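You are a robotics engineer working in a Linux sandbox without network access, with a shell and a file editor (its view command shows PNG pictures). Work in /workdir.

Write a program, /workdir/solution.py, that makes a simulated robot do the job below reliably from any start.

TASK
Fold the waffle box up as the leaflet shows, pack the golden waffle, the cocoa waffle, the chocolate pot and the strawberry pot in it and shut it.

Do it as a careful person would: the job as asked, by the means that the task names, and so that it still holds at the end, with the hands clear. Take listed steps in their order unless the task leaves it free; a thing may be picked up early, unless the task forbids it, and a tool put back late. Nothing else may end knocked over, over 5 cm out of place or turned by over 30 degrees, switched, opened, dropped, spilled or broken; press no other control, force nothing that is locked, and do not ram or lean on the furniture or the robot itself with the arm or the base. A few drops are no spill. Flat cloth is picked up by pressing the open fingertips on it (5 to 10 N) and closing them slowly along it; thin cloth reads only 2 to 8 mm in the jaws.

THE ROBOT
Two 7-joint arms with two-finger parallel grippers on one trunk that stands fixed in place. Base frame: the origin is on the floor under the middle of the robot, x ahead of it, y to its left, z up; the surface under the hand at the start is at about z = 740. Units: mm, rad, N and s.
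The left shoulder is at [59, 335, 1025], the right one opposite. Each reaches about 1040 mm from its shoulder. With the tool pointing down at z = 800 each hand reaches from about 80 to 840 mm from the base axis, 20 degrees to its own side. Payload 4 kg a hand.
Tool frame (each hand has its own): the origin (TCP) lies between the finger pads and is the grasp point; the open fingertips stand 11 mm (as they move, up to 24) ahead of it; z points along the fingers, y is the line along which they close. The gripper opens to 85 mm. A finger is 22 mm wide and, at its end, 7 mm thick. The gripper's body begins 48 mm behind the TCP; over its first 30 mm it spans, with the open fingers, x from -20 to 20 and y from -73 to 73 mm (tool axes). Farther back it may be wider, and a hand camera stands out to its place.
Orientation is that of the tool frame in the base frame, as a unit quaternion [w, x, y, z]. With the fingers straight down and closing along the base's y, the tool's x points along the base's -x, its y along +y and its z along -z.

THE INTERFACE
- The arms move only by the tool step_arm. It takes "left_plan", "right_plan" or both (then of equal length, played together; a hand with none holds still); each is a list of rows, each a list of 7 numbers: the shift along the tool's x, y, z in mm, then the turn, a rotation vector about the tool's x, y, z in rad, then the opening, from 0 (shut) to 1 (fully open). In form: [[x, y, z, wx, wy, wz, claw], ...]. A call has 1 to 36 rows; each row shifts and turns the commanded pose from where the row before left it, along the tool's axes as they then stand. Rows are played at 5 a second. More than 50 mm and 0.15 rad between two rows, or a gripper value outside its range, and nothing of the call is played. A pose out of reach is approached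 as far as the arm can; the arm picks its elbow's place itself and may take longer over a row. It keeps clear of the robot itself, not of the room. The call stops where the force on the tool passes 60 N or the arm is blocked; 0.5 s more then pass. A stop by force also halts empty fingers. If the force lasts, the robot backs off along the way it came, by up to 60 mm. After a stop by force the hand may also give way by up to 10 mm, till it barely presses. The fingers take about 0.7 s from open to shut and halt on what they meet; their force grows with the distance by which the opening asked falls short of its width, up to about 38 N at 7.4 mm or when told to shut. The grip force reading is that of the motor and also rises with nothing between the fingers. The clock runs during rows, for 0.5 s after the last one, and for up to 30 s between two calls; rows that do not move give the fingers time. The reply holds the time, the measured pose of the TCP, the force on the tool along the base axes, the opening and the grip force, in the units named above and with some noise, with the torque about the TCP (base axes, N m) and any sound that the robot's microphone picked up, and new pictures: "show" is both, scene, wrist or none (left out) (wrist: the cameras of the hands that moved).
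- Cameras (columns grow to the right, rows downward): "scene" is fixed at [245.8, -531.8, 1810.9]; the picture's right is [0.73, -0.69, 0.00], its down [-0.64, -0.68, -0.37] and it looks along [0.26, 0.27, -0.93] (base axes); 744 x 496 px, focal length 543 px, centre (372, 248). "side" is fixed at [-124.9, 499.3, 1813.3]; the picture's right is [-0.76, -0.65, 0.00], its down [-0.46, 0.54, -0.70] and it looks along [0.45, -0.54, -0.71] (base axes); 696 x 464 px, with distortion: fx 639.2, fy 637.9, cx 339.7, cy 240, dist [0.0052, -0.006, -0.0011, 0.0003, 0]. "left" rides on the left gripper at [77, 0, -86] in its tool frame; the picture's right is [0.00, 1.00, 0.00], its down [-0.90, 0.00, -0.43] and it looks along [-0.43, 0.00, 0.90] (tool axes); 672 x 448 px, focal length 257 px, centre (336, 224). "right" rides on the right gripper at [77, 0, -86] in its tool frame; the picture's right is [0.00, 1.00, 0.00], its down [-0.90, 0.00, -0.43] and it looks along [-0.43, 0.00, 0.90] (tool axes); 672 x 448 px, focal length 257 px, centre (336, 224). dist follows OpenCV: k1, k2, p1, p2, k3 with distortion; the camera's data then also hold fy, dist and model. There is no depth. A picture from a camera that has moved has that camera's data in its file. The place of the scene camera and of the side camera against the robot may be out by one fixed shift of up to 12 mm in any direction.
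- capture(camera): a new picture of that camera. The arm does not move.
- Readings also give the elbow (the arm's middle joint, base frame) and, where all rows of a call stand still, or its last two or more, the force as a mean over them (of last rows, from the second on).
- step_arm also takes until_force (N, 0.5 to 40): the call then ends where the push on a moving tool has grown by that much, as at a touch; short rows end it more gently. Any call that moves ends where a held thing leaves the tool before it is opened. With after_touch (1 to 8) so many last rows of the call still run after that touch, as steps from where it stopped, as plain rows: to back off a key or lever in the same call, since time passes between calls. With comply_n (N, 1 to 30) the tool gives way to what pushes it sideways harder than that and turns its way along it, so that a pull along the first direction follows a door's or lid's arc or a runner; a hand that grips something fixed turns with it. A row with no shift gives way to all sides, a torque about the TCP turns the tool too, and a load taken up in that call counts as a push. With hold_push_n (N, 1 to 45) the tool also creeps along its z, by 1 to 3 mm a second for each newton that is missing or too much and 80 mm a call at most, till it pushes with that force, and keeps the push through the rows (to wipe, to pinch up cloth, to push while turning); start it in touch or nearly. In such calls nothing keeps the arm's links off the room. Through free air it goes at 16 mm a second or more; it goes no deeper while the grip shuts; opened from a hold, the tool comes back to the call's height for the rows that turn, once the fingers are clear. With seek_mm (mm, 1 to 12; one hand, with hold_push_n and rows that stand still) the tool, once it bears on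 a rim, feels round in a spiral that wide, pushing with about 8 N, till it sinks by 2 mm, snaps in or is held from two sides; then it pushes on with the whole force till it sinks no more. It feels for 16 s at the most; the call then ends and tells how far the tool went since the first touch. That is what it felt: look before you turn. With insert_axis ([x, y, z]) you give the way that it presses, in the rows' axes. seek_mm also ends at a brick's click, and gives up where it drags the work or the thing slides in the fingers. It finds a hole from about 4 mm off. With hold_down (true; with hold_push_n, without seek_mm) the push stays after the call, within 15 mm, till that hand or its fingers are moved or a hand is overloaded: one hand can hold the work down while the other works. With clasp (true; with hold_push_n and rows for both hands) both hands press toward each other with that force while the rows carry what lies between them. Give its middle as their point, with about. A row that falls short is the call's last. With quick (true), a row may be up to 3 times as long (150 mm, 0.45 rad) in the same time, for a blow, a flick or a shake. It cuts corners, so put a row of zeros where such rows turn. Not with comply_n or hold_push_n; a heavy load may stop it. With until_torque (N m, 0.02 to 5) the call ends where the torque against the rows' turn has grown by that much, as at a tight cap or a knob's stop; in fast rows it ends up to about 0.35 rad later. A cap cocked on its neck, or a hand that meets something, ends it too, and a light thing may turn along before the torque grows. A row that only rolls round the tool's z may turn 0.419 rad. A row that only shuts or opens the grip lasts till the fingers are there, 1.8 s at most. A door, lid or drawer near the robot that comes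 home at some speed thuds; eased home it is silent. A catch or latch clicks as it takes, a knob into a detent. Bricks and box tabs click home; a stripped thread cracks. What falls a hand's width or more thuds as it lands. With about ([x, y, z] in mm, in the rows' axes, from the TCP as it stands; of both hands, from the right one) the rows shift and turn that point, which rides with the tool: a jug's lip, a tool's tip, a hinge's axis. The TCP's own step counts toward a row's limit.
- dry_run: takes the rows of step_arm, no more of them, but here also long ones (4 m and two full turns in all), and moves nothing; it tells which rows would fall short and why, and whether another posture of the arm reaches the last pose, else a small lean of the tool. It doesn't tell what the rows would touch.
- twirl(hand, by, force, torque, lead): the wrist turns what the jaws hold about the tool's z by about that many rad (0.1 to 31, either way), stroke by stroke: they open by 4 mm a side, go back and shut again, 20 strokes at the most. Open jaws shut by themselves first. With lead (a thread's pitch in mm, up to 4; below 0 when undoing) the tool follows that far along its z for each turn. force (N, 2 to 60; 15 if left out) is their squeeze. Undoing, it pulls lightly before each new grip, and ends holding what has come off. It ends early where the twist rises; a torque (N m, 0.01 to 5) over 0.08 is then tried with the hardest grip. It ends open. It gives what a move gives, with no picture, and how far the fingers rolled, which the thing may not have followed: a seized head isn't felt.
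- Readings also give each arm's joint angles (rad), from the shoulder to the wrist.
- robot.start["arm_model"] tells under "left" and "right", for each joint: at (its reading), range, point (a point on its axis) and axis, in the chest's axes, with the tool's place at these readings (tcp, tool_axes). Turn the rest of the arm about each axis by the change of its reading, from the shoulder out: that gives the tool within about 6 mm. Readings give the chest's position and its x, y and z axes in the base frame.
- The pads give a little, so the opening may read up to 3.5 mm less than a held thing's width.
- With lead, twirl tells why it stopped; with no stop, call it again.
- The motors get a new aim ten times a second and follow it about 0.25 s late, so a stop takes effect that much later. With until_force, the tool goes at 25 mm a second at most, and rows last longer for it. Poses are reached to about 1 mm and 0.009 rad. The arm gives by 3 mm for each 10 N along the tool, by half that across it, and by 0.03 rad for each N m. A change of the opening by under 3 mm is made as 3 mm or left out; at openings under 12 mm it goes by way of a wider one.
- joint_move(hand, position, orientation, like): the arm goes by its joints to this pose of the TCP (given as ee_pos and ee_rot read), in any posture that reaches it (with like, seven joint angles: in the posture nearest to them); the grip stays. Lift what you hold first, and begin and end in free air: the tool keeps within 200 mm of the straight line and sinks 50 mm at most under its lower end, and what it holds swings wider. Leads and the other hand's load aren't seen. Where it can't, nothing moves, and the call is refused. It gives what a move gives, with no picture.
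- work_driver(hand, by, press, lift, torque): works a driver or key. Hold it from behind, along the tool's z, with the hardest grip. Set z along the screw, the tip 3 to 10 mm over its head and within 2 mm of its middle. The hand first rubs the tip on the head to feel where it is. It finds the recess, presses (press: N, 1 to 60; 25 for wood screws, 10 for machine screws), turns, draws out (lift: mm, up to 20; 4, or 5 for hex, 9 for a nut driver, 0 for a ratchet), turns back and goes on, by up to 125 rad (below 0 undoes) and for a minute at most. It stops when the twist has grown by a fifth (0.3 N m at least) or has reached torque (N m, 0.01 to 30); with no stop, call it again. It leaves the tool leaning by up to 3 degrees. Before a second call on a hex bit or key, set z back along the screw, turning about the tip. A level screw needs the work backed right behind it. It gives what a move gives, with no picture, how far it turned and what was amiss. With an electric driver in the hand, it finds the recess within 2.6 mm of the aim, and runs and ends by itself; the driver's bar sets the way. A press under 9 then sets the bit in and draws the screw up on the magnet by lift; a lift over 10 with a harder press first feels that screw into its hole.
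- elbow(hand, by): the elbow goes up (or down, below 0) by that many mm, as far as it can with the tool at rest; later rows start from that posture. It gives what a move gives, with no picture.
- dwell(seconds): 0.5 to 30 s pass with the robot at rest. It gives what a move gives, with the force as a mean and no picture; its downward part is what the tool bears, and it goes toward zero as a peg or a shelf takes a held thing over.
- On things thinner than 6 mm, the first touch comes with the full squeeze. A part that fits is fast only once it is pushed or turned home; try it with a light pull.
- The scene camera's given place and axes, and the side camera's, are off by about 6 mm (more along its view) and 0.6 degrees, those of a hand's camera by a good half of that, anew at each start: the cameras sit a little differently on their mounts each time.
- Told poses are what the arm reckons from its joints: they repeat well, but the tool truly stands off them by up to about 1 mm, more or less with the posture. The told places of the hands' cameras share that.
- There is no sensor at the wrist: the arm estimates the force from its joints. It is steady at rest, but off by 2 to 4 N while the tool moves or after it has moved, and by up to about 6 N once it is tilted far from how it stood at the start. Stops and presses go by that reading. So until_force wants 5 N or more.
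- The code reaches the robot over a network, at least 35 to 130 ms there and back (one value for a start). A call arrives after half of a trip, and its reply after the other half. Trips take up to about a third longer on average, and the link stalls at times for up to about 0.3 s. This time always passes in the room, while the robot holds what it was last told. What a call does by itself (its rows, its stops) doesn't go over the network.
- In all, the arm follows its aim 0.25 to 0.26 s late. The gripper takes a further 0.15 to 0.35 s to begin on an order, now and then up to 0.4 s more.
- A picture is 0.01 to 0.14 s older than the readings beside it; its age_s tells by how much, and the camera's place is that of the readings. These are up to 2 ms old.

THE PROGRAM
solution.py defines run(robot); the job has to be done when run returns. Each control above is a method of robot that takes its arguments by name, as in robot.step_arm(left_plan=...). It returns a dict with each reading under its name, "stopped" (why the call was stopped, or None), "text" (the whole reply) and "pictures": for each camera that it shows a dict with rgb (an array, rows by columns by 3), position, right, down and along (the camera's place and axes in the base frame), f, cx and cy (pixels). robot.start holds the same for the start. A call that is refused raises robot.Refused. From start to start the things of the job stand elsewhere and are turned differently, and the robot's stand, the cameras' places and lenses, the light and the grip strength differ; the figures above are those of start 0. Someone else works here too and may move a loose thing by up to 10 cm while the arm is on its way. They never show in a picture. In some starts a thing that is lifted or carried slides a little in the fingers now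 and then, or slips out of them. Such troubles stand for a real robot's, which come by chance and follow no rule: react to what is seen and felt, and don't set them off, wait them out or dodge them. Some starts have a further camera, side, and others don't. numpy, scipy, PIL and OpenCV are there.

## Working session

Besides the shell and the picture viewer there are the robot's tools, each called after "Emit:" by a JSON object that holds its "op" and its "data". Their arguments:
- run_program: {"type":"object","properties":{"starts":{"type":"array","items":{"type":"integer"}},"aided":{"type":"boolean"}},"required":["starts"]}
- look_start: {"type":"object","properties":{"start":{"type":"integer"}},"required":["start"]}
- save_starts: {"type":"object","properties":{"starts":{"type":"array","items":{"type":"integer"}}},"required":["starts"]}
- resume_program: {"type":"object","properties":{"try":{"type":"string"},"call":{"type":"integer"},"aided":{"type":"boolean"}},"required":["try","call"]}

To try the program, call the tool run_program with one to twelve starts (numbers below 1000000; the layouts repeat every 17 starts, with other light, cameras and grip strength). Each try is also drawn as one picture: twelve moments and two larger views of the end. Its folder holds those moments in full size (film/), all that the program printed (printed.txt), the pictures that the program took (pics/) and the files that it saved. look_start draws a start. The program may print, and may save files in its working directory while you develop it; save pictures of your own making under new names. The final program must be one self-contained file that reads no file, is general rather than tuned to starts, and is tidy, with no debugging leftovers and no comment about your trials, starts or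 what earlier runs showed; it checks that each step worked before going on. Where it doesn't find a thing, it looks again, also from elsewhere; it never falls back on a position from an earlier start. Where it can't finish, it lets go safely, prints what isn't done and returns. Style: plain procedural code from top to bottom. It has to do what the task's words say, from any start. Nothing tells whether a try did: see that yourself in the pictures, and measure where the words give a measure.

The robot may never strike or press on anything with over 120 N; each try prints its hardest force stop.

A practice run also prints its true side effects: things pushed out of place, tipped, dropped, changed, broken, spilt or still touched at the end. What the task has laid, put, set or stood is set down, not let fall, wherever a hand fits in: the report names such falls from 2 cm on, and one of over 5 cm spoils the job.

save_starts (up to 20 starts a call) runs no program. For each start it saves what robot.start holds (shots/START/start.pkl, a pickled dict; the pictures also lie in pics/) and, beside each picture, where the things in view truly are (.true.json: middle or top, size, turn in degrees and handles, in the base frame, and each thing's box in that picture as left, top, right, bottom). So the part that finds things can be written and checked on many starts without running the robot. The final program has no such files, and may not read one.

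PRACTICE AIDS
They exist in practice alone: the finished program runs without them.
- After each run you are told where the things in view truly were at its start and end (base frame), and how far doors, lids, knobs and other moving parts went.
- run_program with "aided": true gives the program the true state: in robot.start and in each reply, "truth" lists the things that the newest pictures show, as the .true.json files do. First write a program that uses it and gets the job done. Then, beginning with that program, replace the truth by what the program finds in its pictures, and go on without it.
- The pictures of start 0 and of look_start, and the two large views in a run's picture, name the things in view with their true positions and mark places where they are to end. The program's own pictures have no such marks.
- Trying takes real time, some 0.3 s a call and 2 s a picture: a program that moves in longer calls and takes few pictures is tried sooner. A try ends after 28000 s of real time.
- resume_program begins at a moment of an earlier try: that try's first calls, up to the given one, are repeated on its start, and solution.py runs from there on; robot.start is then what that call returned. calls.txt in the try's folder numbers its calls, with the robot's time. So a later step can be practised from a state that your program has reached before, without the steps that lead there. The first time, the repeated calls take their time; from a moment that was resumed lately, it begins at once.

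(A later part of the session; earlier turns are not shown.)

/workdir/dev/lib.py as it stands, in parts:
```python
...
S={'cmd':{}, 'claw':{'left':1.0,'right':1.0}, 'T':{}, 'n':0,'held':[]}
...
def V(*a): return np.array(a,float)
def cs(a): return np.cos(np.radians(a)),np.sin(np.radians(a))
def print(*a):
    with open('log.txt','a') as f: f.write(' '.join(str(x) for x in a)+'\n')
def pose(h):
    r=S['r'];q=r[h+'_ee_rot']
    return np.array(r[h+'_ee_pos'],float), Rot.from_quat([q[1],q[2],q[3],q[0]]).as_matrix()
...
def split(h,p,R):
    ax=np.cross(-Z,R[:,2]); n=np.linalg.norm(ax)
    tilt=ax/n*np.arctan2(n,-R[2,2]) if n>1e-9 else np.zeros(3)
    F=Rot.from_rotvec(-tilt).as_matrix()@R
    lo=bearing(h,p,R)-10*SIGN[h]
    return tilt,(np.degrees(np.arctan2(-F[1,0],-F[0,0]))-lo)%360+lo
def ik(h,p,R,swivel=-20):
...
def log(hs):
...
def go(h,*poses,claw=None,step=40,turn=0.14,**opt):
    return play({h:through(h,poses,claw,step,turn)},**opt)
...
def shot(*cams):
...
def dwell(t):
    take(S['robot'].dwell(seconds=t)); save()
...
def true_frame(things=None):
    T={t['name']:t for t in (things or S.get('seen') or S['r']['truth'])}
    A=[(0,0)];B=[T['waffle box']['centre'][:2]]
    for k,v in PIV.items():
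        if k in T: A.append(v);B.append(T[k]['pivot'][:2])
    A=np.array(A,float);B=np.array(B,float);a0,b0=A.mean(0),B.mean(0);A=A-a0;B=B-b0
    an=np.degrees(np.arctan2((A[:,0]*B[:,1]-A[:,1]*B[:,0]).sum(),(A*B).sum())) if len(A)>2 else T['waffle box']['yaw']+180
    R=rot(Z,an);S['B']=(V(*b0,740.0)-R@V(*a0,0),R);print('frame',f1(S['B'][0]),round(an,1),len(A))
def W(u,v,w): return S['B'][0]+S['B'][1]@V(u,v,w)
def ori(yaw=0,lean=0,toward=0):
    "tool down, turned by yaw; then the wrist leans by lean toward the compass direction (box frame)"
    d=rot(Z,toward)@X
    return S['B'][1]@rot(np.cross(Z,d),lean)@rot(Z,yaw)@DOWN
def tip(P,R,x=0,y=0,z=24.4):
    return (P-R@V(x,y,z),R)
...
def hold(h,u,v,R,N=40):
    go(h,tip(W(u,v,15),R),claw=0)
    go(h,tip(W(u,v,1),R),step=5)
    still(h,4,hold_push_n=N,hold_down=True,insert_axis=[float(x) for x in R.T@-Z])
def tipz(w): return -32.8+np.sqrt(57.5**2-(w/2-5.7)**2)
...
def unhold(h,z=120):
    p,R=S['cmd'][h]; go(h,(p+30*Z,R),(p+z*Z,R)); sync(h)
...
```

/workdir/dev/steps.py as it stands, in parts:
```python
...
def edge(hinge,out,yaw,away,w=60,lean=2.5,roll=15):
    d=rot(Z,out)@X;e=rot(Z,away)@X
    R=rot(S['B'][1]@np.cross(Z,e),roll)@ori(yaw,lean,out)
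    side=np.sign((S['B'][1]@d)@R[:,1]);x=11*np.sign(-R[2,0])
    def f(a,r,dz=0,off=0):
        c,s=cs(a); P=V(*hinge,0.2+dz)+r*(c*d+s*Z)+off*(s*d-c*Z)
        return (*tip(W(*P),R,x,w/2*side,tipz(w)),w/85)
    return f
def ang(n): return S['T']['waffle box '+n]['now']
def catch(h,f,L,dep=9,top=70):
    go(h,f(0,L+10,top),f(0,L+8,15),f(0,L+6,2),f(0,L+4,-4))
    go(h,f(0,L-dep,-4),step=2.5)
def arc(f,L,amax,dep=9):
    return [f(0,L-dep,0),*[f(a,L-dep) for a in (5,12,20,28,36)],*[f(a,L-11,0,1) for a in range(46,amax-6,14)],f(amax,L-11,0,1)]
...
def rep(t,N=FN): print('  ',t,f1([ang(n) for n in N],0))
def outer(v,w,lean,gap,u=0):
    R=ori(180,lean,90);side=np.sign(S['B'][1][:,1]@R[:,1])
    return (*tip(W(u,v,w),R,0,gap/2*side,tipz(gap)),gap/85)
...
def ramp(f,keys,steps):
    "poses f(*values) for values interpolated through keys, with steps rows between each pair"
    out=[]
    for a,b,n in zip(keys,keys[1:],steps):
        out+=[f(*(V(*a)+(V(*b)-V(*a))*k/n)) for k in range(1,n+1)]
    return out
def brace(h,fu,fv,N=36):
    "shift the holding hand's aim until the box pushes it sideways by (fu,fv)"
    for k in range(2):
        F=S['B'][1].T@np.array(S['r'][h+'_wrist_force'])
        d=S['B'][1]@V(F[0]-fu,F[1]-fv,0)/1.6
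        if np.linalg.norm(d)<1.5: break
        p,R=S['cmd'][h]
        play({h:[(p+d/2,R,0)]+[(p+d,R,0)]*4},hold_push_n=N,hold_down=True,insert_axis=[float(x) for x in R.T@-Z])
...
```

Emit:
{"op": "resume_program", "data": {"try": "034_start12", "call": 50, "aided": true}}

```text
start 12: the program ran to its end; ended at 127 s after 5 calls; force stops 0; side effects: waffle box is still touched; picture: runs/038_start12/film.png
truly, at the start (base frame, mm): waffle box middle [427.0, -95.0, 741.0], turned 173.0 degrees; golden waffle middle [527.0, 274.0, 754.0], turned -84.0 degrees; waffle box inside top [427.0, -96.0, 742.0], turned 173.0 degrees; cocoa waffle middle [439.0, 272.0, 754.0], turned -93.0 degrees; chocolate pot middle [353.0, 312.0, 755.0], turned -89.0 degrees; strawberry pot middle [355.0, 228.0, 755.0], turned -89.0 degrees; waffle box right front ear middle [328.0, 38.0, 741.0], turned to -0.0 degrees (shut 90.0, open 0.0); waffle box front wall middle [442.0, 23.0, 741.0], turned to -0.0 degrees (shut 90.0, open 0.0); waffle box wall top middle [446.0, 53.0, 741.0], turned to -0.0 degrees (shut 90.0, open 0.0); waffle box inner wall middle [450.0, 81.0, 741.0], turned to -0.0 degrees (shut 90.0, open 0.0); waffle box right side middle [312.0, -80.0, 741.0], turned to -0.0 degrees (shut 90.0, open 0.0); order tray middle [442.0, 272.0, 746.0], turned -89.0 degrees; waffle box left front ear middle [557.0, 8.0, 741.0], turned to -0.0 degrees (shut 90.0, open 0.0); waffle box left side middle [542.0, -110.0, 741.0], turned to -0.0 degrees (shut 90.0, open 0.0); waffle box right back ear middle [298.0, -198.0, 741.0], turned to 0.0 degrees (shut 90.0, open 0.0); waffle box back wall middle [412.0, -213.0, 741.0], turned to -0.0 degrees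 (shut 90.0, open 0.0)
truly, at the end (base frame, mm): waffle box middle [440.0, -178.0, 741.0], turned 176.0 degrees; golden waffle middle [527.0, 274.0, 754.0], turned -84.0 degrees; waffle box inside top [440.0, -179.0, 742.0], turned 176.0 degrees; cocoa waffle middle [439.0, 272.0, 754.0], turned -93.0 degrees; chocolate pot middle [353.0, 312.0, 755.0], turned -89.0 degrees; strawberry pot middle [355.0, 228.0, 755.0], turned -89.0 degrees; waffle box back wall middle [433.0, -297.0, 741.0], turned to 0.5 degrees (shut 90.0, open 0.0); waffle box left back ear middle [500.0, -275.0, 773.0], turned to 84.0 degrees (shut 90.0, open 0.0); waffle box right back ear middle [369.0, -266.0, 772.0], turned to 83.2 degrees (shut 90.0, open 0.0); waffle box wall top middle [450.0, -29.0, 742.0], turned to 0.5 degrees (shut 90.0, open 0.0); waffle box inner wall middle [452.0, -1.0, 743.0], turned to -0.2 degrees (shut 90.0, open 0.0); waffle box front wall middle [448.0, -59.0, 741.0], turned to 0.8 degrees (shut 90.0, open 0.0); waffle box left front ear middle [512.0, -89.0, 773.0], turned to 83.6 degrees (shut 90.0, open 0.0); waffle box right front ear middle [382.0, -81.0, 772.0], turned to 84.8 degrees (shut 90.0, open 0.0); waffle box left side middle [534.0, -184.0, 767.0], turned to 78.0 degrees (shut 90.0, open 0.0); waffle box right side middle [347.0, -172.0, 768.0], turned to 79.8 degrees (shut 90.0, open 0.0)
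truly, parts that move: waffle box right front ear turns from 90 (shut) to 0 (open) degrees: -0 at the start, -0 to 84.9 on the way, 84.8 at the end; waffle box front wall turns from 90 (shut) to 0 (open) degrees: -0 at the start, -0.1 to 0.8 on the way, 0.8 at the end; waffle box wall top turns from 90 (shut) to 0 (open) degrees: -0 at the start, -0.1 to 9 on the way, 0.5 at the end; waffle box inner wall turns from 90 (shut) to 0 (open) degrees: -0 at the start, -0.2 to 8.9 on the way, -0.2 at the end; waffle box right side turns from 90 (shut) to 0 (open) degrees: -0 at the start, -0 to 79.8 on the way, 79.8 at the end; waffle box left front ear turns from 90 (shut) to 0 (open) degrees: -0 at the start, -0 to 83.7 on the way, 83.6 at the end; waffle box left side turns from 90 (shut) to 0 (open) degrees: -0 at the start, -0 to 78 on the way, 78 at the end; waffle box right back ear turns from 90 (shut) to 0 (open) degrees: 0 at the start, 0 to 83.2 on the way, 83.2 at the end
```

```bash
cd /workdir; ./lg; ./last 3
```

```text
runs/038_start12
#51 t=121 L p=4.8,187.7,25.5 err=0.4,1.2,3.2 e=0.6 F=-5.3,4.0,7.3 w=46.0
#52 t=123 L p=6.0,180.5,24.9 err=1.6,9.0,2.6 e=1.4 F=-1.6,12.0,8.6 w=47.7
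#53 t=124 L p=5.6,180.3,31.4 err=1.2,8.0,-1.9 e=1.1 F=-1.5,10.4,1.0 w=46.8
   4 -0,3,4,78,80,84,85
#54 t=125 L p=5.7,178.3,42.6 err=1.3,4.3,-1.8 e=0.8 F=-1.7,6.8,0.9 w=46.4
   10 0,9,9,78,80,84,85
#55 t=127 L p=4.3,159.9,81.2 err=-0.1,0.2,-0.2 e=0.3 F=-2.5,1.0,0.5 w=45.6
   32 1,0,-0,78,80,84,85
```

```bash
cd /workdir
cat > dev/e1.py <<'E'
def sand(u,v,z,tilt,gap):
    R=ori(180,tilt,180)
    return (*tip(W(u,v,z),R,-11 if tilt else 0,0,tipz(gap)),gap/85)
def main():
    S['quiet']=0;S['q']=1;h='left'
    R=ori(180);go(h,*[tip(W(0,90,28),R)+(9/85,)]*6);rep('loose')
    go(h,*ramp(sand,[(-11,90,28,0.01,9),(30,90,16,42,9)],[10]));rep('tilted')
    shot('side')
    S['q']=0
    for z in (10,6,2,-2,-6,-10,-14):
        go(h,*[sand(30,90,z,42,9)]*2);rep(z)
    for v in (92,94,88):
        go(h,*[sand(30,v,z,42,9)]*2);rep(v)
    shot('side',h)
E
./mk dev/lib.py dev/steps.py dev/e1.py -r 035 70
```

```text
runs/035_start12 state at 70
```

Emit:
{"op": "resume_program", "data": {"try": "035_start12", "call": 70, "aided": true}}

```text
start 12: the program ran to its end; ended at 169 s after 16 calls; force stops 0; side effects: waffle box is still touched; waffle box front is still touched; waffle box roll is still touched; waffle box inner is still touched; picture: runs/039_start12/film.png
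truly, at the start (base frame, mm): waffle box middle [427.0, -95.0, 741.0], turned 173.0 degrees; golden waffle middle [527.0, 274.0, 754.0], turned -84.0 degrees; waffle box inside top [427.0, -96.0, 742.0], turned 173.0 degrees; cocoa waffle middle [439.0, 272.0, 754.0], turned -93.0 degrees; chocolate pot middle [353.0, 312.0, 755.0], turned -89.0 degrees; strawberry pot middle [355.0, 228.0, 755.0], turned -89.0 degrees; waffle box right front ear middle [328.0, 38.0, 741.0], turned to -0.0 degrees (shut 90.0, open 0.0); waffle box front wall middle [442.0, 23.0, 741.0], turned to -0.0 degrees (shut 90.0, open 0.0); waffle box wall top middle [446.0, 53.0, 741.0], turned to -0.0 degrees (shut 90.0, open 0.0); waffle box inner wall middle [450.0, 81.0, 741.0], turned to -0.0 degrees (shut 90.0, open 0.0); waffle box right side middle [312.0, -80.0, 741.0], turned to -0.0 degrees (shut 90.0, open 0.0); order tray middle [442.0, 272.0, 746.0], turned -89.0 degrees; waffle box left front ear middle [557.0, 8.0, 741.0], turned to -0.0 degrees (shut 90.0, open 0.0); waffle box left side middle [542.0, -110.0, 741.0], turned to -0.0 degrees (shut 90.0, open 0.0); waffle box right back ear middle [298.0, -198.0, 741.0], turned to 0.0 degrees (shut 90.0, open 0.0); waffle box back wall middle [412.0, -213.0, 741.0], turned to -0.0 degrees (shut 90.0, open 0.0)
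truly, at the end (base frame, mm): waffle box middle [443.0, -177.0, 741.0], turned 175.0 degrees; golden waffle middle [527.0, 274.0, 754.0], turned -84.0 degrees; waffle box inside top [443.0, -178.0, 742.0], turned 175.0 degrees; cocoa waffle middle [439.0, 272.0, 754.0], turned -93.0 degrees; chocolate pot middle [353.0, 312.0, 755.0], turned -89.0 degrees; strawberry pot middle [355.0, 228.0, 755.0], turned -89.0 degrees; waffle box inner wall middle [450.0, -91.0, 770.0], turned to 104.7 degrees (shut 90.0, open 0.0); waffle box front wall middle [450.0, -85.0, 768.0], turned to 90.1 degrees (shut 90.0, open 0.0); waffle box wall top middle [450.0, -88.0, 796.0], turned to 72.8 degrees (shut 90.0, open 0.0); waffle box left front ear middle [509.0, -93.0, 768.0], turned to 90.2 degrees (shut 90.0, open 0.0); waffle box back wall middle [433.0, -296.0, 741.0], turned to 0.6 degrees (shut 90.0, open 0.0); waffle box left back ear middle [495.0, -275.0, 768.0], turned to 84.0 degrees (shut 90.0, open 0.0); waffle box right back ear middle [375.0, -265.0, 768.0], turned to 83.2 degrees (shut 90.0, open 0.0); waffle box right front ear middle [390.0, -83.0, 768.0], turned to 90.2 degrees (shut 90.0, open 0.0); waffle box left side middle [531.0, -184.0, 768.0], turned to 88.6 degrees (shut 90.0, open 0.0); waffle box right side middle [354.0, -170.0, 768.0], turned to 88.6 degrees (shut 90.0, open 0.0)
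truly, parts that move: waffle box right front ear turns from 90 (shut) to 0 (open) degrees: -0 at the start, -0 to 90.2 on the way, 90.2 at the end; waffle box front wall turns from 90 (shut) to 0 (open) degrees: -0 at the start, -0 to 90.5 on the way, 90.1 at the end; waffle box wall top turns from 90 (shut) to 0 (open) degrees: -0 at the start, -0 to 73.4 on the way, 72.8 at the end; waffle box inner wall turns from 90 (shut) to 0 (open) degrees: -0 at the start, -0 to 127.7 on the way, 104.7 at the end; waffle box right side turns from 90 (shut) to 0 (open) degrees: -0 at the start, -0 to 88.7 on the way, 88.6 at the end; waffle box left front ear turns from 90 (shut) to 0 (open) degrees: -0 at the start, -0 to 90.2 on the way, 90.2 at the end; waffle box left side turns from 90 (shut) to 0 (open) degrees: -0 at the start, -0 to 88.7 on the way, 88.6 at the end; waffle box right back ear turns from 90 (shut) to 0 (open) degrees: 0 at the start, 0 to 83.2 on the way, 83.2 at the end
```

```bash
cd /workdir; ./lg; ./last 3
```

```text
runs/039_start12
#71 t=156 L p=-0.8,90.0,50.6 err=-0.8,0.0,-1.8 e=0.1 F=-5.4,-0.4,1.2 w=7.1 q=44,50,-6,78,6,52,-48
   loose 90,51,126,88,88,90,90
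#72 t=158 L p=15.8,88.0,47.1 err=-5.9,-2.0,5.4 e=12.4 F=-2.8,-1.3,1.2 w=12.0 q=74,48,24,100,22,18,-76 STOP stopped in row 8 (left hand): the held thing left the tool; the commanded pose is now the 
#73 t=159 L p=21.7,89.2,42.0 err=0.1,-0.8,0.3 e=0.1 F=-3.7,-0.8,1.0 w=8.8 q=91,57,44,106,22,6,-88
   tilted 90,48,128,88,88,90,90
#74 shot box [443.0, -177.0, 741.0] 175.0 tilt 0 bw=1 fw=90 iw=128 lbe=84 lfe=90 ls=88 rbe=83 rfe=90 rs=88 wt=48 
#75 t=160 L p=21.6,89.4,35.8 err=-0.1,-0.6,0.1 e=0.1 F=-2.7,-1.7,1.8 w=8.4
   10 90,49,127,88,88,90,90
#76 t=161 L p=22.0,89.7,31.9 err=0.3,-0.3,0.2 e=0.0 F=-3.0,-1.0,4.0 w=8.4
   6 90,50,127,88,88,90,90
#77 t=162 L p=21.5,89.7,30.2 err=-0.2,-0.3,2.5 e=0.6 F=-1.8,-0.8,5.7 w=8.4
   2 90,51,126,88,88,90,90
#78 t=163 L p=21.4,89.5,29.3 err=-0.3,-0.5,5.6 e=1.0 F=-3.3,-0.8,11.8 w=8.4
   -2 90,52,126,88,88,90,90
#79 t=164 L p=21.2,89.5,28.7 err=-0.5,-0.5,9.0 e=1.4 F=-3.7,-0.1,18.9 w=8.4
   -6 90,58,120,88,88,90,90
#80 t=165 L p=21.3,89.1,27.3 err=-0.3,-0.9,11.6 e=1.4 F=-5.8,1.4,24.6 w=8.8
   -10 90,73,105,89,89,90,90
#81 t=166 L p=21.3,89.1,27.2 err=-0.3,-0.9,15.5 e=1.4 F=-7.4,3.0,32.2 w=8.8
   -14 90,73,104,89,89,90,90
#82 t=167 L p=21.3,89.2,27.1 err=-0.3,-2.8,15.4 e=1.6 F=-6.8,-0.3,31.1 w=8.8
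   92 90,73,104,89,89,90,90
#83 t=168 L p=21.4,89.2,27.1 err=-0.2,-4.8,15.4 e=1.6 F=-6.6,-1.5,30.2 w=8.8
   94 90,73,104,89,89,90,90
#84 t=169 L p=21.4,89.0,27.1 err=-0.2,1.0,15.4 e=1.4 F=-7.9,5.0,32.3 w=8.8
   88 90,73,105,89,89,90,90
#86 shot box [443.0, -177.0, 741.0] 175.0 tilt 0 bw=1 fw=90 iw=105 lbe=84 lfe=90 ls=89 rbe=83 rfe=90 rs=89 wt=73 
```

```bash
cd /workdir
cat >> dev/steps.py <<'E'
def sand(u,v,z,tilt,gap):
    R=ori(180,tilt,180)
    return (*tip(W(u,v,z),R,-11 if tilt else 0,0,tipz(gap)),gap/85)
E
cat > dev/e1.py <<'E'
def main():
    S['quiet']=0;S['q']=0;h='left'
    go(h,*[sand(30,90,-14,42,0)]*5);rep('shut')
    go(h,*[sand(30,90,-18,42,0)]*3);rep('deeper')
    go(h,*[sand(30,90,-14,42,14)]*6);rep('open')
    go(h,*[sand(30,90,10,42,14)]*3);rep('up')
    go(h,*[sand(30,90,20,42,40)]*5);rep('wide')
    shot('side',h)
E
./mk dev/lib.py dev/steps.py dev/e1.py -r 039 81
```

```text
runs/039_start12 state at 81
```

Emit:
{"op": "resume_program", "data": {"try": "039_start12", "call": 81, "aided": true}}

```text
start 12: the program ran to its end; ended at 175 s after 7 calls; force stops 0; side effects: waffle box is still touched; picture: runs/040_start12/film.png
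truly, at the start (base frame, mm): waffle box middle [427.0, -95.0, 741.0], turned 173.0 degrees; golden waffle middle [527.0, 274.0, 754.0], turned -84.0 degrees; waffle box inside top [427.0, -96.0, 742.0], turned 173.0 degrees; cocoa waffle middle [439.0, 272.0, 754.0], turned -93.0 degrees; chocolate pot middle [353.0, 312.0, 755.0], turned -89.0 degrees; strawberry pot middle [355.0, 228.0, 755.0], turned -89.0 degrees; waffle box right front ear middle [328.0, 38.0, 741.0], turned to -0.0 degrees (shut 90.0, open 0.0); waffle box front wall middle [442.0, 23.0, 741.0], turned to -0.0 degrees (shut 90.0, open 0.0); waffle box wall top middle [446.0, 53.0, 741.0], turned to -0.0 degrees (shut 90.0, open 0.0); waffle box inner wall middle [450.0, 81.0, 741.0], turned to -0.0 degrees (shut 90.0, open 0.0); waffle box right side middle [312.0, -80.0, 741.0], turned to -0.0 degrees (shut 90.0, open 0.0); order tray middle [442.0, 272.0, 746.0], turned -89.0 degrees; waffle box left front ear middle [557.0, 8.0, 741.0], turned to -0.0 degrees (shut 90.0, open 0.0); waffle box left side middle [542.0, -110.0, 741.0], turned to -0.0 degrees (shut 90.0, open 0.0); waffle box right back ear middle [298.0, -198.0, 741.0], turned to 0.0 degrees (shut 90.0, open 0.0); waffle box back wall middle [412.0, -213.0, 741.0], turned to -0.0 degrees (shut 90.0, open 0.0)
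truly, at the end (base frame, mm): waffle box middle [443.0, -177.0, 741.0], turned 175.0 degrees; golden waffle middle [527.0, 274.0, 754.0], turned -84.0 degrees; waffle box inside top [443.0, -178.0, 742.0], turned 175.0 degrees; cocoa waffle middle [439.0, 272.0, 754.0], turned -93.0 degrees; chocolate pot middle [353.0, 312.0, 755.0], turned -89.0 degrees; strawberry pot middle [355.0, 228.0, 755.0], turned -89.0 degrees; waffle box wall top middle [450.0, -87.0, 795.0], turned to 87.5 degrees (shut 90.0, open 0.0); waffle box inner wall middle [450.0, -90.0, 769.0], turned to 91.7 degrees (shut 90.0, open 0.0); waffle box front wall middle [450.0, -85.0, 768.0], turned to 89.5 degrees (shut 90.0, open 0.0); waffle box left front ear middle [509.0, -92.0, 768.0], turned to 89.6 degrees (shut 90.0, open 0.0); waffle box back wall middle [433.0, -296.0, 741.0], turned to 0.4 degrees (shut 90.0, open 0.0); waffle box left back ear middle [495.0, -275.0, 768.0], turned to 84.0 degrees (shut 90.0, open 0.0); waffle box right back ear middle [375.0, -265.0, 768.0], turned to 83.2 degrees (shut 90.0, open 0.0); waffle box right front ear middle [391.0, -83.0, 768.0], turned to 89.6 degrees (shut 90.0, open 0.0); waffle box left side middle [531.0, -184.0, 768.0], turned to 89.2 degrees (shut 90.0, open 0.0); waffle box right side middle [354.0, -170.0, 768.0], turned to 89.2 degrees (shut 90.0, open 0.0)
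truly, parts that move: waffle box right front ear turns from 90 (shut) to 0 (open) degrees: -0 at the start, -0 to 90.4 on the way, 89.6 at the end; waffle box front wall turns from 90 (shut) to 0 (open) degrees: -0 at the start, -0 to 90.5 on the way, 89.5 at the end; waffle box wall top turns from 90 (shut) to 0 (open) degrees: -0 at the start, -0 to 88.5 on the way, 87.5 at the end; waffle box inner wall turns from 90 (shut) to 0 (open) degrees: -0 at the start, -0 to 127.7 on the way, 91.7 at the end; waffle box right side turns from 90 (shut) to 0 (open) degrees: -0 at the start, -0 to 89.2 on the way, 89.2 at the end; waffle box left front ear turns from 90 (shut) to 0 (open) degrees: -0 at the start, -0 to 90.4 on the way, 89.6 at the end; waffle box left side turns from 90 (shut) to 0 (open) degrees: -0 at the start, -0 to 89.2 on the way, 89.2 at the end; waffle box right back ear turns from 90 (shut) to 0 (open) degrees: 0 at the start, 0 to 83.2 on the way, 83.2 at the end
```

```bash
cd /workdir; ./lg; ./last 2
```

```text
runs/040_start12
#82 t=168 L p=21.5,90.1,27.0 err=-0.4,0.1,15.5 e=1.4 F=-10.2,5.9,28.0 w=6.3
   shut 90,76,105,89,89,90,90
#83 t=169 L p=21.9,90.2,26.7 err=0.0,0.2,19.2 e=1.3 F=-11.3,8.3,34.6 w=6.7
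   deeper 90,80,100,89,89,90,90
#84 t=171 L p=22.1,89.4,26.3 err=0.4,-0.6,14.6 e=1.5 F=-5.7,2.6,28.5 w=14.7 heard: click, click
   open 90,88,92,89,89,90,90
#85 t=172 L p=21.9,90.2,35.2 err=0.2,0.2,-0.5 e=0.1 F=-3.2,0.3,0.4 w=14.5
   up 90,88,92,89,89,90,90
#86 t=174 L p=22.3,90.3,44.4 err=-0.5,0.3,0.0 e=0.1 F=-4.0,1.9,0.7 w=40.3
   wide 90,88,92,89,89,90,90
#88 shot box [443.0, -177.0, 741.0] 175.0 tilt 0 bw=0 fw=90 iw=92 lbe=84 lfe=90 ls=89 rbe=83 rfe=90 rs=89 wt=88 
```

```bash
cd /workdir
cat >> dev/steps.py <<'E'
LN=('back wall','lid','left lid wing','right lid wing','lid flap')
def fold(h,name,hinge,out,yaw,away,L,amax,t,w=50):
    f=edge(hinge,out,yaw,away,lean=5,w=w)
    for k in range(4):
        catch(h,f,L,10)
        go(h,*arc(f,L,amax,10))
        print('max',ang(name))
        if ang(name)>80: dwell(t)
        go(h,*[f(a,L-8) for a in range(int(amax)-20,70,-20)],f(65,L+2),f(60,L+15),f(60,L+15,40))
        print('rest',ang(name))
        if ang(name)>40: break
E
python3 - <<'E'
import json
d=json.load(open('/workdir/shots/0/pics/000_scene.true.json'))
for t in (d if isinstance(d,list) else d['things']): print(t['name'],end=' | ')
import glob
N=set()
for f in glob.glob('/workdir/shots/*/pics/*.true.json'):
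    d=json.load(open(f))
    for t in (d if isinstance(d,list) else d['things']): N.add(t['name'])
print(sorted(N))
E
```

```text
waffle box | golden waffle | waffle box inside | cocoa waffle | chocolate pot | strawberry pot | waffle box front wall | waffle box wall top | waffle box inner wall | order tray | waffle box right front ear | waffle box left front ear | waffle box right side | waffle box left side | waffle box back wall | waffle box right back ear | ['chocolate pot', 'cocoa waffle', 'golden waffle', 'order tray', 'strawberry pot', 'waffle box', 'waffle box back wall', 'waffle box front wall', 'waffle box inner wall', 'waffle box inside', 'waffle box left back ear', 'waffle box left front ear', 'waffle box left lid wing', 'waffle box left side', 'waffle box lid', 'waffle box right back ear', 'waffle box right front ear', 'waffle box right side', 'waffle box wall top']
```

```bash
cd /workdir; python3 - <<'E'
import pickle,glob
N=set()
for f in glob.glob('runs/*/state.pkl'):
    F=open(f,'rb')
    while True:
        try: x=pickle.load(F)
        except EOFError: break
        N|=set(x['T'])
print(sorted(N))
print(x['T']['waffle box lid']);print(x['T']['waffle box inside']);print(x['T']['golden waffle']);print(x['T']['chocolate pot'])
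E
```

```text
['chocolate pot', 'cocoa waffle', 'golden waffle', 'order tray', 'strawberry pot', 'waffle box', 'waffle box back wall', 'waffle box front wall', 'waffle box inner wall', 'waffle box inside', 'waffle box leaflet', 'waffle box left back ear', 'waffle box left front ear', 'waffle box left lid wing', 'waffle box left side', 'waffle box lid', 'waffle box lid flap', 'waffle box right back ear', 'waffle box right front ear', 'waffle box right lid wing', 'waffle box right side', 'waffle box wall top']Traceback (most recent call last):
  File "<stdin>", line 10, in <module>
KeyError: 'waffle box lid'
```

```bash
cd /workdir; sed -i "s/^def ang(n): .*/def ang(n): return S['T'].get('waffle box '+n,{}).get('now',-999)/" dev/steps.py
cat > dev/e1.py <<'E'
def main():
    S['quiet']=1;S['q']=1;h='left'
    go(h,sand(0,90,80,42,40),tip(W(0,90,150),ori(180,30,90)))
    unhold('right')
    go('right',tip(W(0,-330,200),ori(180)))
    shot('scene','right');true_frame()
    S['quiet']=0
    Rh=ori(180,38,90)
    go(h,tip(W(0,-120,150),Rh),tip(W(0,-200,70),Rh),claw=0)
    hold(h,0,-200,Rh,36);S['q']=0
    brace(h,0,4)
    fold('right','lid flap',(0,-323),-90,180,180,46,172,6,w=40)
    brace(h,-4,0)
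    fold('right','left lid wing',(85.3,-255),0,90,-90,45.7,135,3)
    brace(h,4,0)
    fold('right','right lid wing',(-85.3,-255),180,90,-90,45.7,135,3)
    shot('side','scene','right')
E
./mk dev/lib.py dev/steps.py dev/e1.py -r 040 86
```

```text
runs/040_start12 state at 86
```

Emit:
{"op": "resume_program", "data": {"try": "040_start12", "call": 86, "aided": true}}

```text
start 12: the program ran to its end; ended at 209 s after 18 calls; force stops 0; side effects: waffle box lid is still touched; picture: runs/041_start12/film.png
truly, at the start (base frame, mm): waffle box middle [427.0, -95.0, 741.0], turned 173.0 degrees; golden waffle middle [527.0, 274.0, 754.0], turned -84.0 degrees; waffle box inside top [427.0, -96.0, 742.0], turned 173.0 degrees; cocoa waffle middle [439.0, 272.0, 754.0], turned -93.0 degrees; chocolate pot middle [353.0, 312.0, 755.0], turned -89.0 degrees; strawberry pot middle [355.0, 228.0, 755.0], turned -89.0 degrees; waffle box right front ear middle [328.0, 38.0, 741.0], turned to -0.0 degrees (shut 90.0, open 0.0); waffle box front wall middle [442.0, 23.0, 741.0], turned to -0.0 degrees (shut 90.0, open 0.0); waffle box wall top middle [446.0, 53.0, 741.0], turned to -0.0 degrees (shut 90.0, open 0.0); waffle box inner wall middle [450.0, 81.0, 741.0], turned to -0.0 degrees (shut 90.0, open 0.0); waffle box right side middle [312.0, -80.0, 741.0], turned to -0.0 degrees (shut 90.0, open 0.0); order tray middle [442.0, 272.0, 746.0], turned -89.0 degrees; waffle box left front ear middle [557.0, 8.0, 741.0], turned to -0.0 degrees (shut 90.0, open 0.0); waffle box left side middle [542.0, -110.0, 741.0], turned to -0.0 degrees (shut 90.0, open 0.0); waffle box right back ear middle [298.0, -198.0, 741.0], turned to 0.0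 degrees (shut 90.0, open 0.0); waffle box back wall middle [412.0, -213.0, 741.0], turned to -0.0 degrees (shut 90.0, open 0.0)
truly, at the end (base frame, mm): waffle box middle [444.0, -181.0, 741.0], turned 175.0 degrees; golden waffle middle [527.0, 274.0, 754.0], turned -84.0 degrees; waffle box inside top [444.0, -183.0, 742.0], turned 175.0 degrees; cocoa waffle middle [439.0, 272.0, 754.0], turned -93.0 degrees; chocolate pot middle [353.0, 312.0, 755.0], turned -89.0 degrees; strawberry pot middle [355.0, 228.0, 755.0], turned -89.0 degrees; waffle box lid middle [425.0, -415.0, 741.0], turned to 0.0 degrees (shut 90.0, open 0.0); waffle box back wall middle [434.0, -300.0, 741.0], turned to -0.0 degrees (shut 90.0, open 0.0); waffle box lid flap middle [418.0, -499.0, 763.0], turned to 101.9 degrees (shut 90.0, open 0.0); waffle box right back ear middle [376.0, -269.0, 768.0], turned to 83.1 degrees (shut 90.0, open 0.0); waffle box left back ear middle [496.0, -279.0, 768.0], turned to 84.0 degrees (shut 90.0, open 0.0); waffle box right lid wing middle [318.0, -411.0, 741.0], turned to 0.5 degrees (shut 90.0, open 0.0); waffle box left lid wing middle [531.0, -428.0, 741.0], turned to 0.5 degrees (shut 90.0, open 0.0); waffle box right side middle [355.0, -174.0, 768.0], turned to 89.2 degrees (shut 90.0, open 0.0); waffle box left side middle [532.0, -189.0, 768.0], turned to 89.1 degrees (shut 90.0, open 0.0); waffle box inner wall middle [451.0, -95.0, 769.0], turned to 91.8 degrees (shut 90.0, open 0.0)
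truly, parts that move: waffle box right front ear turns from 90 (shut) to 0 (open) degrees: -0 at the start, -0 to 90.4 on the way, 89.6 at the end; waffle box front wall turns from 90 (shut) to 0 (open) degrees: -0 at the start, -0 to 90.5 on the way, 89.5 at the end; waffle box wall top turns from 90 (shut) to 0 (open) degrees: -0 at the start, -0 to 88.5 on the way, 87.5 at the end; waffle box inner wall turns from 90 (shut) to 0 (open) degrees: -0 at the start, -0 to 104.8 on the way, 91.8 at the end; waffle box right side turns from 90 (shut) to 0 (open) degrees: -0 at the start, -0 to 89.2 on the way, 89.2 at the end; waffle box left front ear turns from 90 (shut) to 0 (open) degrees: -0 at the start, -0 to 90.4 on the way, 89.6 at the end; waffle box left side turns from 90 (shut) to 0 (open) degrees: -0 at the start, -0 to 89.2 on the way, 89.1 at the end; waffle box right back ear turns from 90 (shut) to 0 (open) degrees: 0 at the start, 0 to 83.2 on the way, 83.1 at the end
```

```bash
cd /workdir; ./lg; ./last 3
```

```text
runs/041_start12
#91 shot box [442.0, -177.0, 741.0] 175.0 tilt 0 fw=90 iw=92 lbe=84 lfe=90 ls=89 l=-0 lf=0 rbe=83 rfe=90 rs=89 wt=88 
frame 441.9,-177.4,740.0 -4.7 4
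#92 t=184 L p=0.2,-185.9,88.9 err=0.2,-0.9,-0.3 e=0.1 F=-2.7,-2.1,1.7 w=0.0 q=42,63,-26,61,-6,31,-39
#93 t=184 L p=0.1,-184.9,34.0 err=0.1,0.1,-0.2 e=0.2 F=-2.6,0.1,2.2 w=0.0 q=41,68,-27,62,-6,26,-37
#94 t=186 L p=0.7,-184.9,23.1 err=0.7,0.1,2.9 e=0.3 F=-3.6,1.0,5.1 w=0.0 q=41,69,-27,62,-6,25,-36
#95 t=187 L p=2.5,-188.2,22.3 err=2.5,-3.2,2.1 e=1.3 F=-10.5,8.1,29.3 w=0.0 q=41,69,-28,62,-6,24,-35
#96 t=189 L p=2.3,-187.9,22.2 err=6.3,-2.3,-0.1 e=1.0 F=-3.9,3.8,34.5 w=0.0
#97 t=190 L p=2.2,-187.9,22.2 err=2.4,0.1,0.0 e=0.3 F=-2.8,5.0,36.5 w=0.0
#98 t=192 R p=4.2,-355.8,26.6 err=-0.1,-0.8,3.8 e=0.6 F=-1.5,-1.1,9.8 w=40.3
#99 t=194 R p=4.8,-352.2,26.3 err=0.5,-11.1,3.5 e=1.6 F=-1.4,-14.8,5.6 w=42.4
#100 t=198 R p=3.8,-270.6,33.4 err=-0.5,-0.0,0.8 e=0.3 F=1.0,-1.0,4.2 w=39.9
max 172.0
#102 t=207 R p=4.5,-335.8,119.1 err=0.2,-0.2,-0.5 e=0.4 F=-0.2,0.7,0.6 w=39.9
rest 101.9
#103 t=209 L p=2.2,-188.0,22.8 err=-1.0,-2.7,0.6 e=0.4 F=-4.4,2.0,3.3 w=0.0 STOP stopped in row 5 (left hand): the arm was blocked (hand on something outside); the command
ABORT
#104 shot box [444.0, -181.0, 741.0] 175.0 tilt 0 bw=-0 iw=92 lbe=84 llw=0 ls=89 l=0 lf=102 rbe=83 rlw=0 rs=89 
```

```bash
cd /workdir; cat > /tmp/fitc.py <<'E'
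import numpy as np,glob,json,re,pickle
from scipy.spatial.transform import Rotation as Rot
st=pickle.load(open('/workdir/shots/12/start.pkl','rb'));M=st['arm_model'];ch=np.array(st['chest position'])
def fk(h,q):
    m=M[h];R=np.eye(3);t=ch.copy();pts=[];axs=[]
    for a,p,d in zip(np.array(m['axis'],float),np.array(m['point'],float),np.array(q)-m['at']):
        pts.append(R@p+t);axs.append(R@a)
        Q=Rot.from_rotvec(a*d).as_matrix();t=R@(p-Q@p)+t;R=R@Q
    return R@m['tcp']+t,R@np.array(m['tool_axes']).T,np.array(pts),np.array(axs)
B=Rot.from_euler('z',-4.1,degrees=True).as_matrix()
rows=[];ys=[];info=[]
for d in sorted(glob.glob('/workdir/runs/0[234]*')):
    if int(d.split('/')[-1][:3])<22: continue
    try: L=[l for l in open(d+'/log.txt') if re.match(r'#\d+ t=',l)];J=[json.loads(l) for l in open(d+'/joints.jsonl')]
    except: continue
    if len(L)!=len(J): continue
    for l,j in zip(L,J):
        m=re.search(r' ([LR]) p=(\S+) err=(\S+) e=(\S+) F=(\S+) w=(\S+)',l)
        if 'STOP' in l or float(m[6])<1: continue
        h='left' if m[1]=='L' else 'right'
        e=B@np.array(eval(m[3]));F=np.array(j[h+'_wrist_force'])-([-2.8,0,1.2] if h=='left' else [.3,.5,1])
        if np.linalg.norm(F)<6: continue
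        T=np.array(j[h+'_wrist_torque'])*1000
        p,R,pts,axs=fk(h,j[h+'_joint angles']);Jv=np.cross(axs,p-pts);tau=Jv@F+axs@T
        z=R[:,2]
        cols=[z*(z@F),F-z*(z@F),(Jv[:4].T@tau[:4])*1e-6,(Jv[4:].T@tau[4:])*1e-6]
        rows.append(np.array(cols).T);ys.append(e);info.append((d[-11:-8],l[:4],h))
A=np.concatenate(rows);y=np.concatenate(ys)
x=np.linalg.lstsq(A,y,rcond=None)[0];r=(y-A@x).reshape(-1,3)
print(len(rows),x,r.std(0),y.reshape(-1,3).std(0))
for i in np.argsort(-np.linalg.norm(r,axis=1))[:8]: print(info[i],ys[i].round(1),r[i].round(1))
E
python3 /tmp/fitc.py
```

```text
101 [0.30406581 0.16481576 0.95642008 1.66574106] [0.97175191 0.89252699 0.93477038] [3.09807887 5.11351965 7.73849225]
('028', '#69 ', 'left') [ 0.9 -6.9  8.6] [-3.7 -2.  -1.1]
('028', '#66 ', 'left') [ -0.1 -15.6  21.6] [-2.4 -2.5  2. ]
('028', '#64 ', 'left') [  0.2 -13.2  15.3] [-2.3 -2.2  2. ]
('027', '#65 ', 'left') [ 0.6 -2.8  6.9] [-2.7 -1.2 -1.9]
('040', '#83 ', 'left') [ 0.   0.2 19.2] [ 0.4 -1.5  2.9]
('028', '#68 ', 'left') [ 1.4 -3.2  8.4] [-2.1 -2.3 -0.1]
('035', '#66 ', 'left') [-0.1 -1.5  6.1] [-2.8 -1.2 -0.8]
('030', '#19 ', 'right') [2.1 0.7 5.2] [-3.   0.3 -0.9]
```

```bash
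cd /workdir
cat >> dev/steps.py <<'E'
def give(h,p,R):
    q,_=ik(h,p,R);p1,_,pts,axs=fk(h,q);J=np.cross(axs,p1-pts);z=R[:,2]
    return 0.16*np.eye(3)+0.14*np.outer(z,z)+J.T@np.diag([1e-6]*4+[1.67e-6]*3)@J
def pushed(h,pose,F):
    "the aim at which the tool, stopped at pose, pushes with F (box frame)"
    return (pose[0]+give(h,*pose[:2])@S['B'][1]@V(*F),*pose[1:])
def hold(h,u,v,R,N=34,fu=0,fv=0):
    low=7*abs(R[2,1])+11*abs(R[2,0])
    c=tip(W(u,v,1.4+low),R);S['hold']=c
    go(h,(c[0]+20*Z,R),(c[0]+4*Z,R),c,claw=0)
    brace(h,fu,fv,N)
def brace(h,fu,fv,N=34):
    a=pushed(h,S['hold'],(fu,fv,-N));go(h,a,a,step=5)
def release(h,z=120):
    p,R=S['hold'];go(h,(p,R),(p+10*Z,R),(p+z*Z,R))
E
cat > dev/e1.py <<'E'
def main():
    S['quiet']=1;S['q']=1;h='left'
    go(h,sand(0,90,80,42,40),tip(W(0,90,150),ori(180,30,90)))
    unhold('right')
    go('right',tip(W(0,-330,200),ori(180)))
    shot('scene','right');true_frame()
    S['quiet']=0
    Rh=ori(180,38,90)
    go(h,tip(W(0,-120,150),Rh),tip(W(0,-200,70),Rh),claw=0)
    hold(h,0,-200,Rh,34,0,-4);S['q']=0
    fold('right','lid flap',(0,-323),-90,180,180,46,172,6,w=40)
    brace(h,4,0)
    fold('right','left lid wing',(85.3,-255),0,90,-90,45.7,135,3)
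    brace(h,-4,0)
    fold('right','right lid wing',(-85.3,-255),180,90,-90,45.7,135,3)
    go('right',tip(W(0,-330,170),ori(180)))
    release(h)
    Rh=ori(180,30,90)
    go(h,tip(W(0,30,120),Rh))
    shot('scene','right');true_frame()
    hold(h,0,20,Rh,25)
    shot('side','scene','right')
E
./mk dev/lib.py dev/steps.py dev/e1.py -r 040 86
```

```text
runs/040_start12 state at 86
```

Emit:
{"op": "resume_program", "data": {"try": "040_start12", "call": 86, "aided": true}}

```text
start 12: the program ran to its end; ended at 246 s after 35 calls; force stops 0; side effects: waffle box roll is still touched; picture: runs/042_start12/film.png
truly, at the start (base frame, mm): waffle box middle [427.0, -95.0, 741.0], turned 173.0 degrees; golden waffle middle [527.0, 274.0, 754.0], turned -84.0 degrees; waffle box inside top [427.0, -96.0, 742.0], turned 173.0 degrees; cocoa waffle middle [439.0, 272.0, 754.0], turned -93.0 degrees; chocolate pot middle [353.0, 312.0, 755.0], turned -89.0 degrees; strawberry pot middle [355.0, 228.0, 755.0], turned -89.0 degrees; waffle box right front ear middle [328.0, 38.0, 741.0], turned to -0.0 degrees (shut 90.0, open 0.0); waffle box front wall middle [442.0, 23.0, 741.0], turned to -0.0 degrees (shut 90.0, open 0.0); waffle box wall top middle [446.0, 53.0, 741.0], turned to -0.0 degrees (shut 90.0, open 0.0); waffle box inner wall middle [450.0, 81.0, 741.0], turned to -0.0 degrees (shut 90.0, open 0.0); waffle box right side middle [312.0, -80.0, 741.0], turned to -0.0 degrees (shut 90.0, open 0.0); order tray middle [442.0, 272.0, 746.0], turned -89.0 degrees; waffle box left front ear middle [557.0, 8.0, 741.0], turned to -0.0 degrees (shut 90.0, open 0.0); waffle box left side middle [542.0, -110.0, 741.0], turned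 to -0.0 degrees (shut 90.0, open 0.0); waffle box right back ear middle [298.0, -198.0, 741.0], turned to 0.0 degrees (shut 90.0, open 0.0); waffle box back wall middle [412.0, -213.0, 741.0], turned to -0.0 degrees (shut 90.0, open 0.0)
truly, at the end (base frame, mm): waffle box middle [442.0, -177.0, 741.0], turned 175.0 degrees; golden waffle middle [527.0, 274.0, 754.0], turned -84.0 degrees; waffle box inside top [442.0, -178.0, 742.0], turned 175.0 degrees; cocoa waffle middle [439.0, 272.0, 754.0], turned -93.0 degrees; chocolate pot middle [353.0, 312.0, 755.0], turned -89.0 degrees; strawberry pot middle [355.0, 228.0, 755.0], turned -89.0 degrees; waffle box inner wall middle [449.0, -90.0, 768.0], turned to 83.7 degrees (shut 90.0, open 0.0); waffle box wall top middle [449.0, -88.0, 795.0], turned to 96.2 degrees (shut 90.0, open 0.0); waffle box front wall middle [449.0, -85.0, 768.0], turned to 90.5 degrees (shut 90.0, open 0.0); waffle box left side middle [530.0, -184.0, 768.0], turned to 89.8 degrees (shut 90.0, open 0.0); waffle box right side middle [353.0, -170.0, 768.0], turned to 89.8 degrees (shut 90.0, open 0.0); waffle box left back ear middle [494.0, -274.0, 768.0], turned to 83.9 degrees (shut 90.0, open 0.0); waffle box right back ear middle [374.0, -265.0, 768.0], turned to 83.1 degrees (shut 90.0, open 0.0); waffle box back wall middle [432.0, -296.0, 741.0], turned to -0.0 degrees (shut 90.0, open 0.0); waffle box lid flap middle [415.0, -494.0, 763.0], turned to 101.9 degrees (shut 90.0, open 0.0); waffle box left lid wing middle [512.0, -422.0, 762.0], turned to 76.0 degrees (shut 90.0, open 0.0)
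truly, parts that move: waffle box right front ear turns from 90 (shut) to 0 (open) degrees: -0 at the start, -0 to 89.6 on the way, 89.6 at the end; waffle box front wall turns from 90 (shut) to 0 (open) degrees: -0 at the start, -0 to 90.5 on the way, 90.5 at the end; waffle box wall top turns from 90 (shut) to 0 (open) degrees: -0 at the start, -0 to 96.2 on the way, 96.2 at the end; waffle box inner wall turns from 90 (shut) to 0 (open) degrees: -0 at the start, -0 to 91.9 on the way, 83.7 at the end; waffle box right side turns from 90 (shut) to 0 (open) degrees: -0 at the start, -0 to 89.8 on the way, 89.8 at the end; waffle box left front ear turns from 90 (shut) to 0 (open) degrees: -0 at the start, -0 to 89.6 on the way, 89.6 at the end; waffle box left side turns from 90 (shut) to 0 (open) degrees: -0 at the start, -0 to 89.8 on the way, 89.8 at the end; waffle box right back ear turns from 90 (shut) to 0 (open) degrees: 0 at the start, 0 to 83.2 on the way, 83.1 at the end
```

```bash
cd /workdir; ./lg; ./last 3
```

```text
runs/042_start12
#91 shot box [442.0, -177.0, 741.0] 175.0 tilt 0 fw=90 iw=92 lbe=84 lfe=90 ls=89 l=-0 lf=0 rbe=83 rfe=90 rs=89 wt=88 
frame 441.9,-177.4,740.0 -4.7 4
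#92 t=184 L p=-0.1,-184.1,89.3 err=-0.1,0.9,0.1 e=0.2 F=-3.9,-1.5,-0.3 w=0.0 q=42,63,-26,61,-6,31,-39
#93 t=186 L p=0.7,-183.9,25.0 err=0.7,1.0,0.1 e=0.2 F=-3.2,-0.7,1.7 w=0.0 q=41,69,-27,62,-6,25,-36
#94 t=188 L p=-0.4,-182.8,22.2 err=8.6,-4.1,30.7 e=2.1 F=-3.9,3.7,32.2 w=0.0 q=40,69,-29,65,-6,21,-34
#95 t=190 R p=4.1,-356.0,26.9 err=-0.2,-0.9,4.1 e=0.7 F=-0.4,-0.4,11.0 w=40.3
#96 t=192 R p=5.5,-349.0,26.4 err=1.3,-7.9,3.6 e=1.2 F=0.2,-11.1,6.7 w=41.6
#97 t=196 R p=4.1,-270.8,33.0 err=-0.2,-0.2,0.4 e=0.1 F=0.5,0.6,4.6 w=39.9
max 172.0
#99 t=205 R p=4.3,-335.8,118.8 err=-0.0,-0.2,-0.8 e=0.4 F=-0.5,-0.0,0.5 w=39.9
rest 101.9
#100 t=206 L p=-0.3,-182.9,22.2 err=3.3,-7.7,30.8 e=2.1 F=-8.1,-0.2,31.9 w=0.0
#101 t=211 R p=114.7,-250.8,25.2 err=2.8,-0.3,3.5 e=0.6 F=1.1,0.3,11.1 w=50.8
#102 t=213 R p=106.6,-250.8,25.1 err=8.6,-0.4,3.4 e=1.4 F=11.5,1.4,6.7 w=51.7
#103 t=216 R p=38.4,-251.0,49.5 err=-0.1,-0.5,-1.5 e=0.2 F=2.6,0.5,1.9 w=50.4
max 134.6
#105 t=221 R p=92.4,-251.3,117.8 err=-0.2,-0.9,-0.5 e=0.3 F=-0.8,0.5,-0.1 w=50.0
rest 76.0
#106 t=222 L p=-0.5,-182.7,22.2 err=11.9,-5.6,32.7 e=2.6 F=-1.0,0.8,33.2 w=0.0
#107 t=225 R p=-114.8,-250.9,24.5 err=-2.8,-0.4,2.8 e=0.9 F=-3.4,-1.5,16.0 w=51.2
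#108 t=227 R p=-106.6,-250.5,24.4 err=-8.6,-0.1,2.7 e=1.7 F=-14.0,-1.8,16.0 w=52.7
#109 t=230 R p=-39.1,-251.1,49.1 err=-0.7,-0.6,-1.9 e=0.3 F=-2.5,0.3,2.6 w=50.8
max 133.3
#111 t=235 R p=-92.8,-251.8,117.7 err=-0.2,-1.3,-0.6 e=0.2 F=1.0,0.5,1.5 w=50.0
rest 74.1
#112 t=238 R p=0.1,-330.6,193.2 err=0.1,-0.6,-1.2 e=0.4 F=0.8,0.5,0.4 w=50.0
#113 t=241 L p=0.2,-184.3,144.1 err=0.2,0.7,-0.8 e=0.1 F=-2.7,-3.0,2.8 w=0.0
#114 t=242 L p=0.3,43.0,140.6 err=0.3,0.8,-0.5 e=0.4 F=-2.9,-2.5,1.7 w=0.0
#116 shot box [442.0, -177.0, 741.0] 175.0 tilt 0 bw=-0 fw=90 iw=92 lbe=84 llw=76 ls=89 lf=102 rbe=83 rfe=90 rs=89 wt=87 
frame 441.6,-177.0,740.0 -4.6 5
#117 t=244 L p=2.4,30.0,41.6 err=2.4,-2.2,15.6 e=1.7 F=-5.2,0.5,29.3 w=0.0
#118 t=246 L p=2.6,30.0,40.1 err=7.5,-6.2,31.4 e=3.1 F=-5.1,-2.4,45.7 w=0.0
#121 shot box [442.0, -177.0, 741.0] 175.0 tilt 0 bw=-0 fw=90 iw=84 lbe=84 llw=76 ls=90 lf=102 rbe=83 rs=90 wt=96 
```

```bash
cd /workdir
cat >> dev/steps.py <<'E'
def lift_lid(h,top=40):
    def f(a,lean,gap,up=0):
        c,s=cs(a);fl=cs(102);r=18+up
        dv,dz=-231-r*fl[0],r*fl[1]
        return (*tip(W(0,-92+dv*c+dz*s,0.7+dz*c-dv*s),ori(180,lean,90),0,0,tipz(gap)),gap/85)
    go(h,f(0,6,30,80),f(0,6,30,30),f(0,6,30),f(0,6,30));go(h,*[f(0,6,0)]*5);rep('grip',LN)
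    go(h,*ramp(f,[(0,6,0),(top,top-4,0)],[10]));rep('lifted',LN)
    dwell(3)
    go(h,*[f(top,top-4,30)]*5,f(top,top-4,30,40));rep('released',LN)
def sweep(a,lean=35,s=160,yaw=180):
    "closed fingertips behind the lid, which stands at a degrees from the table"
    off=8+0.25*max(0,55-a);c,sn=cs(a)
    hv,hz=(-92-54*c,54*sn) if a<90 else (-92,54)
    if a>90: off=8-3*(a-90)/90
    return (*tip(W(0,hv-s*c-off*sn,max(6,0.7+hz+s*sn-off*c)),ori(yaw,lean,-90)),0)
E
cat > dev/e1.py <<'E'
def main():
    S['quiet']=0;S['q']=0;h='left';true_frame(list(S['T'].values()))
    Rh=ori(180,8,90)
    go(h,tip(W(0,20,120),Rh))
    hold(h,0,20,Rh,20)
    h='right'
    lift_lid(h)
    p,R,_=sweep(3)
    go(h,tip(W(0,-340,200),R),(p+W(0,-30,0)-W(0,0,0),R,0),sweep(3));rep('under',LN)
    shot('side')
    go(h,*[sweep(a) for a in range(10,91,10)]);rep('up',LN)
    dwell(3);shot('side')
    go(h,*[sweep(a) for a in range(80,19,-10)]);rep('down',LN)
    go(h,tip(W(0,-370,70),R),tip(W(0,-370,250),R))
    release('left',200)
    shot('side','scene')
E
./mk dev/lib.py dev/steps.py dev/e1.py -r 042 116
```

```text
runs/042_start12 state at 116
```

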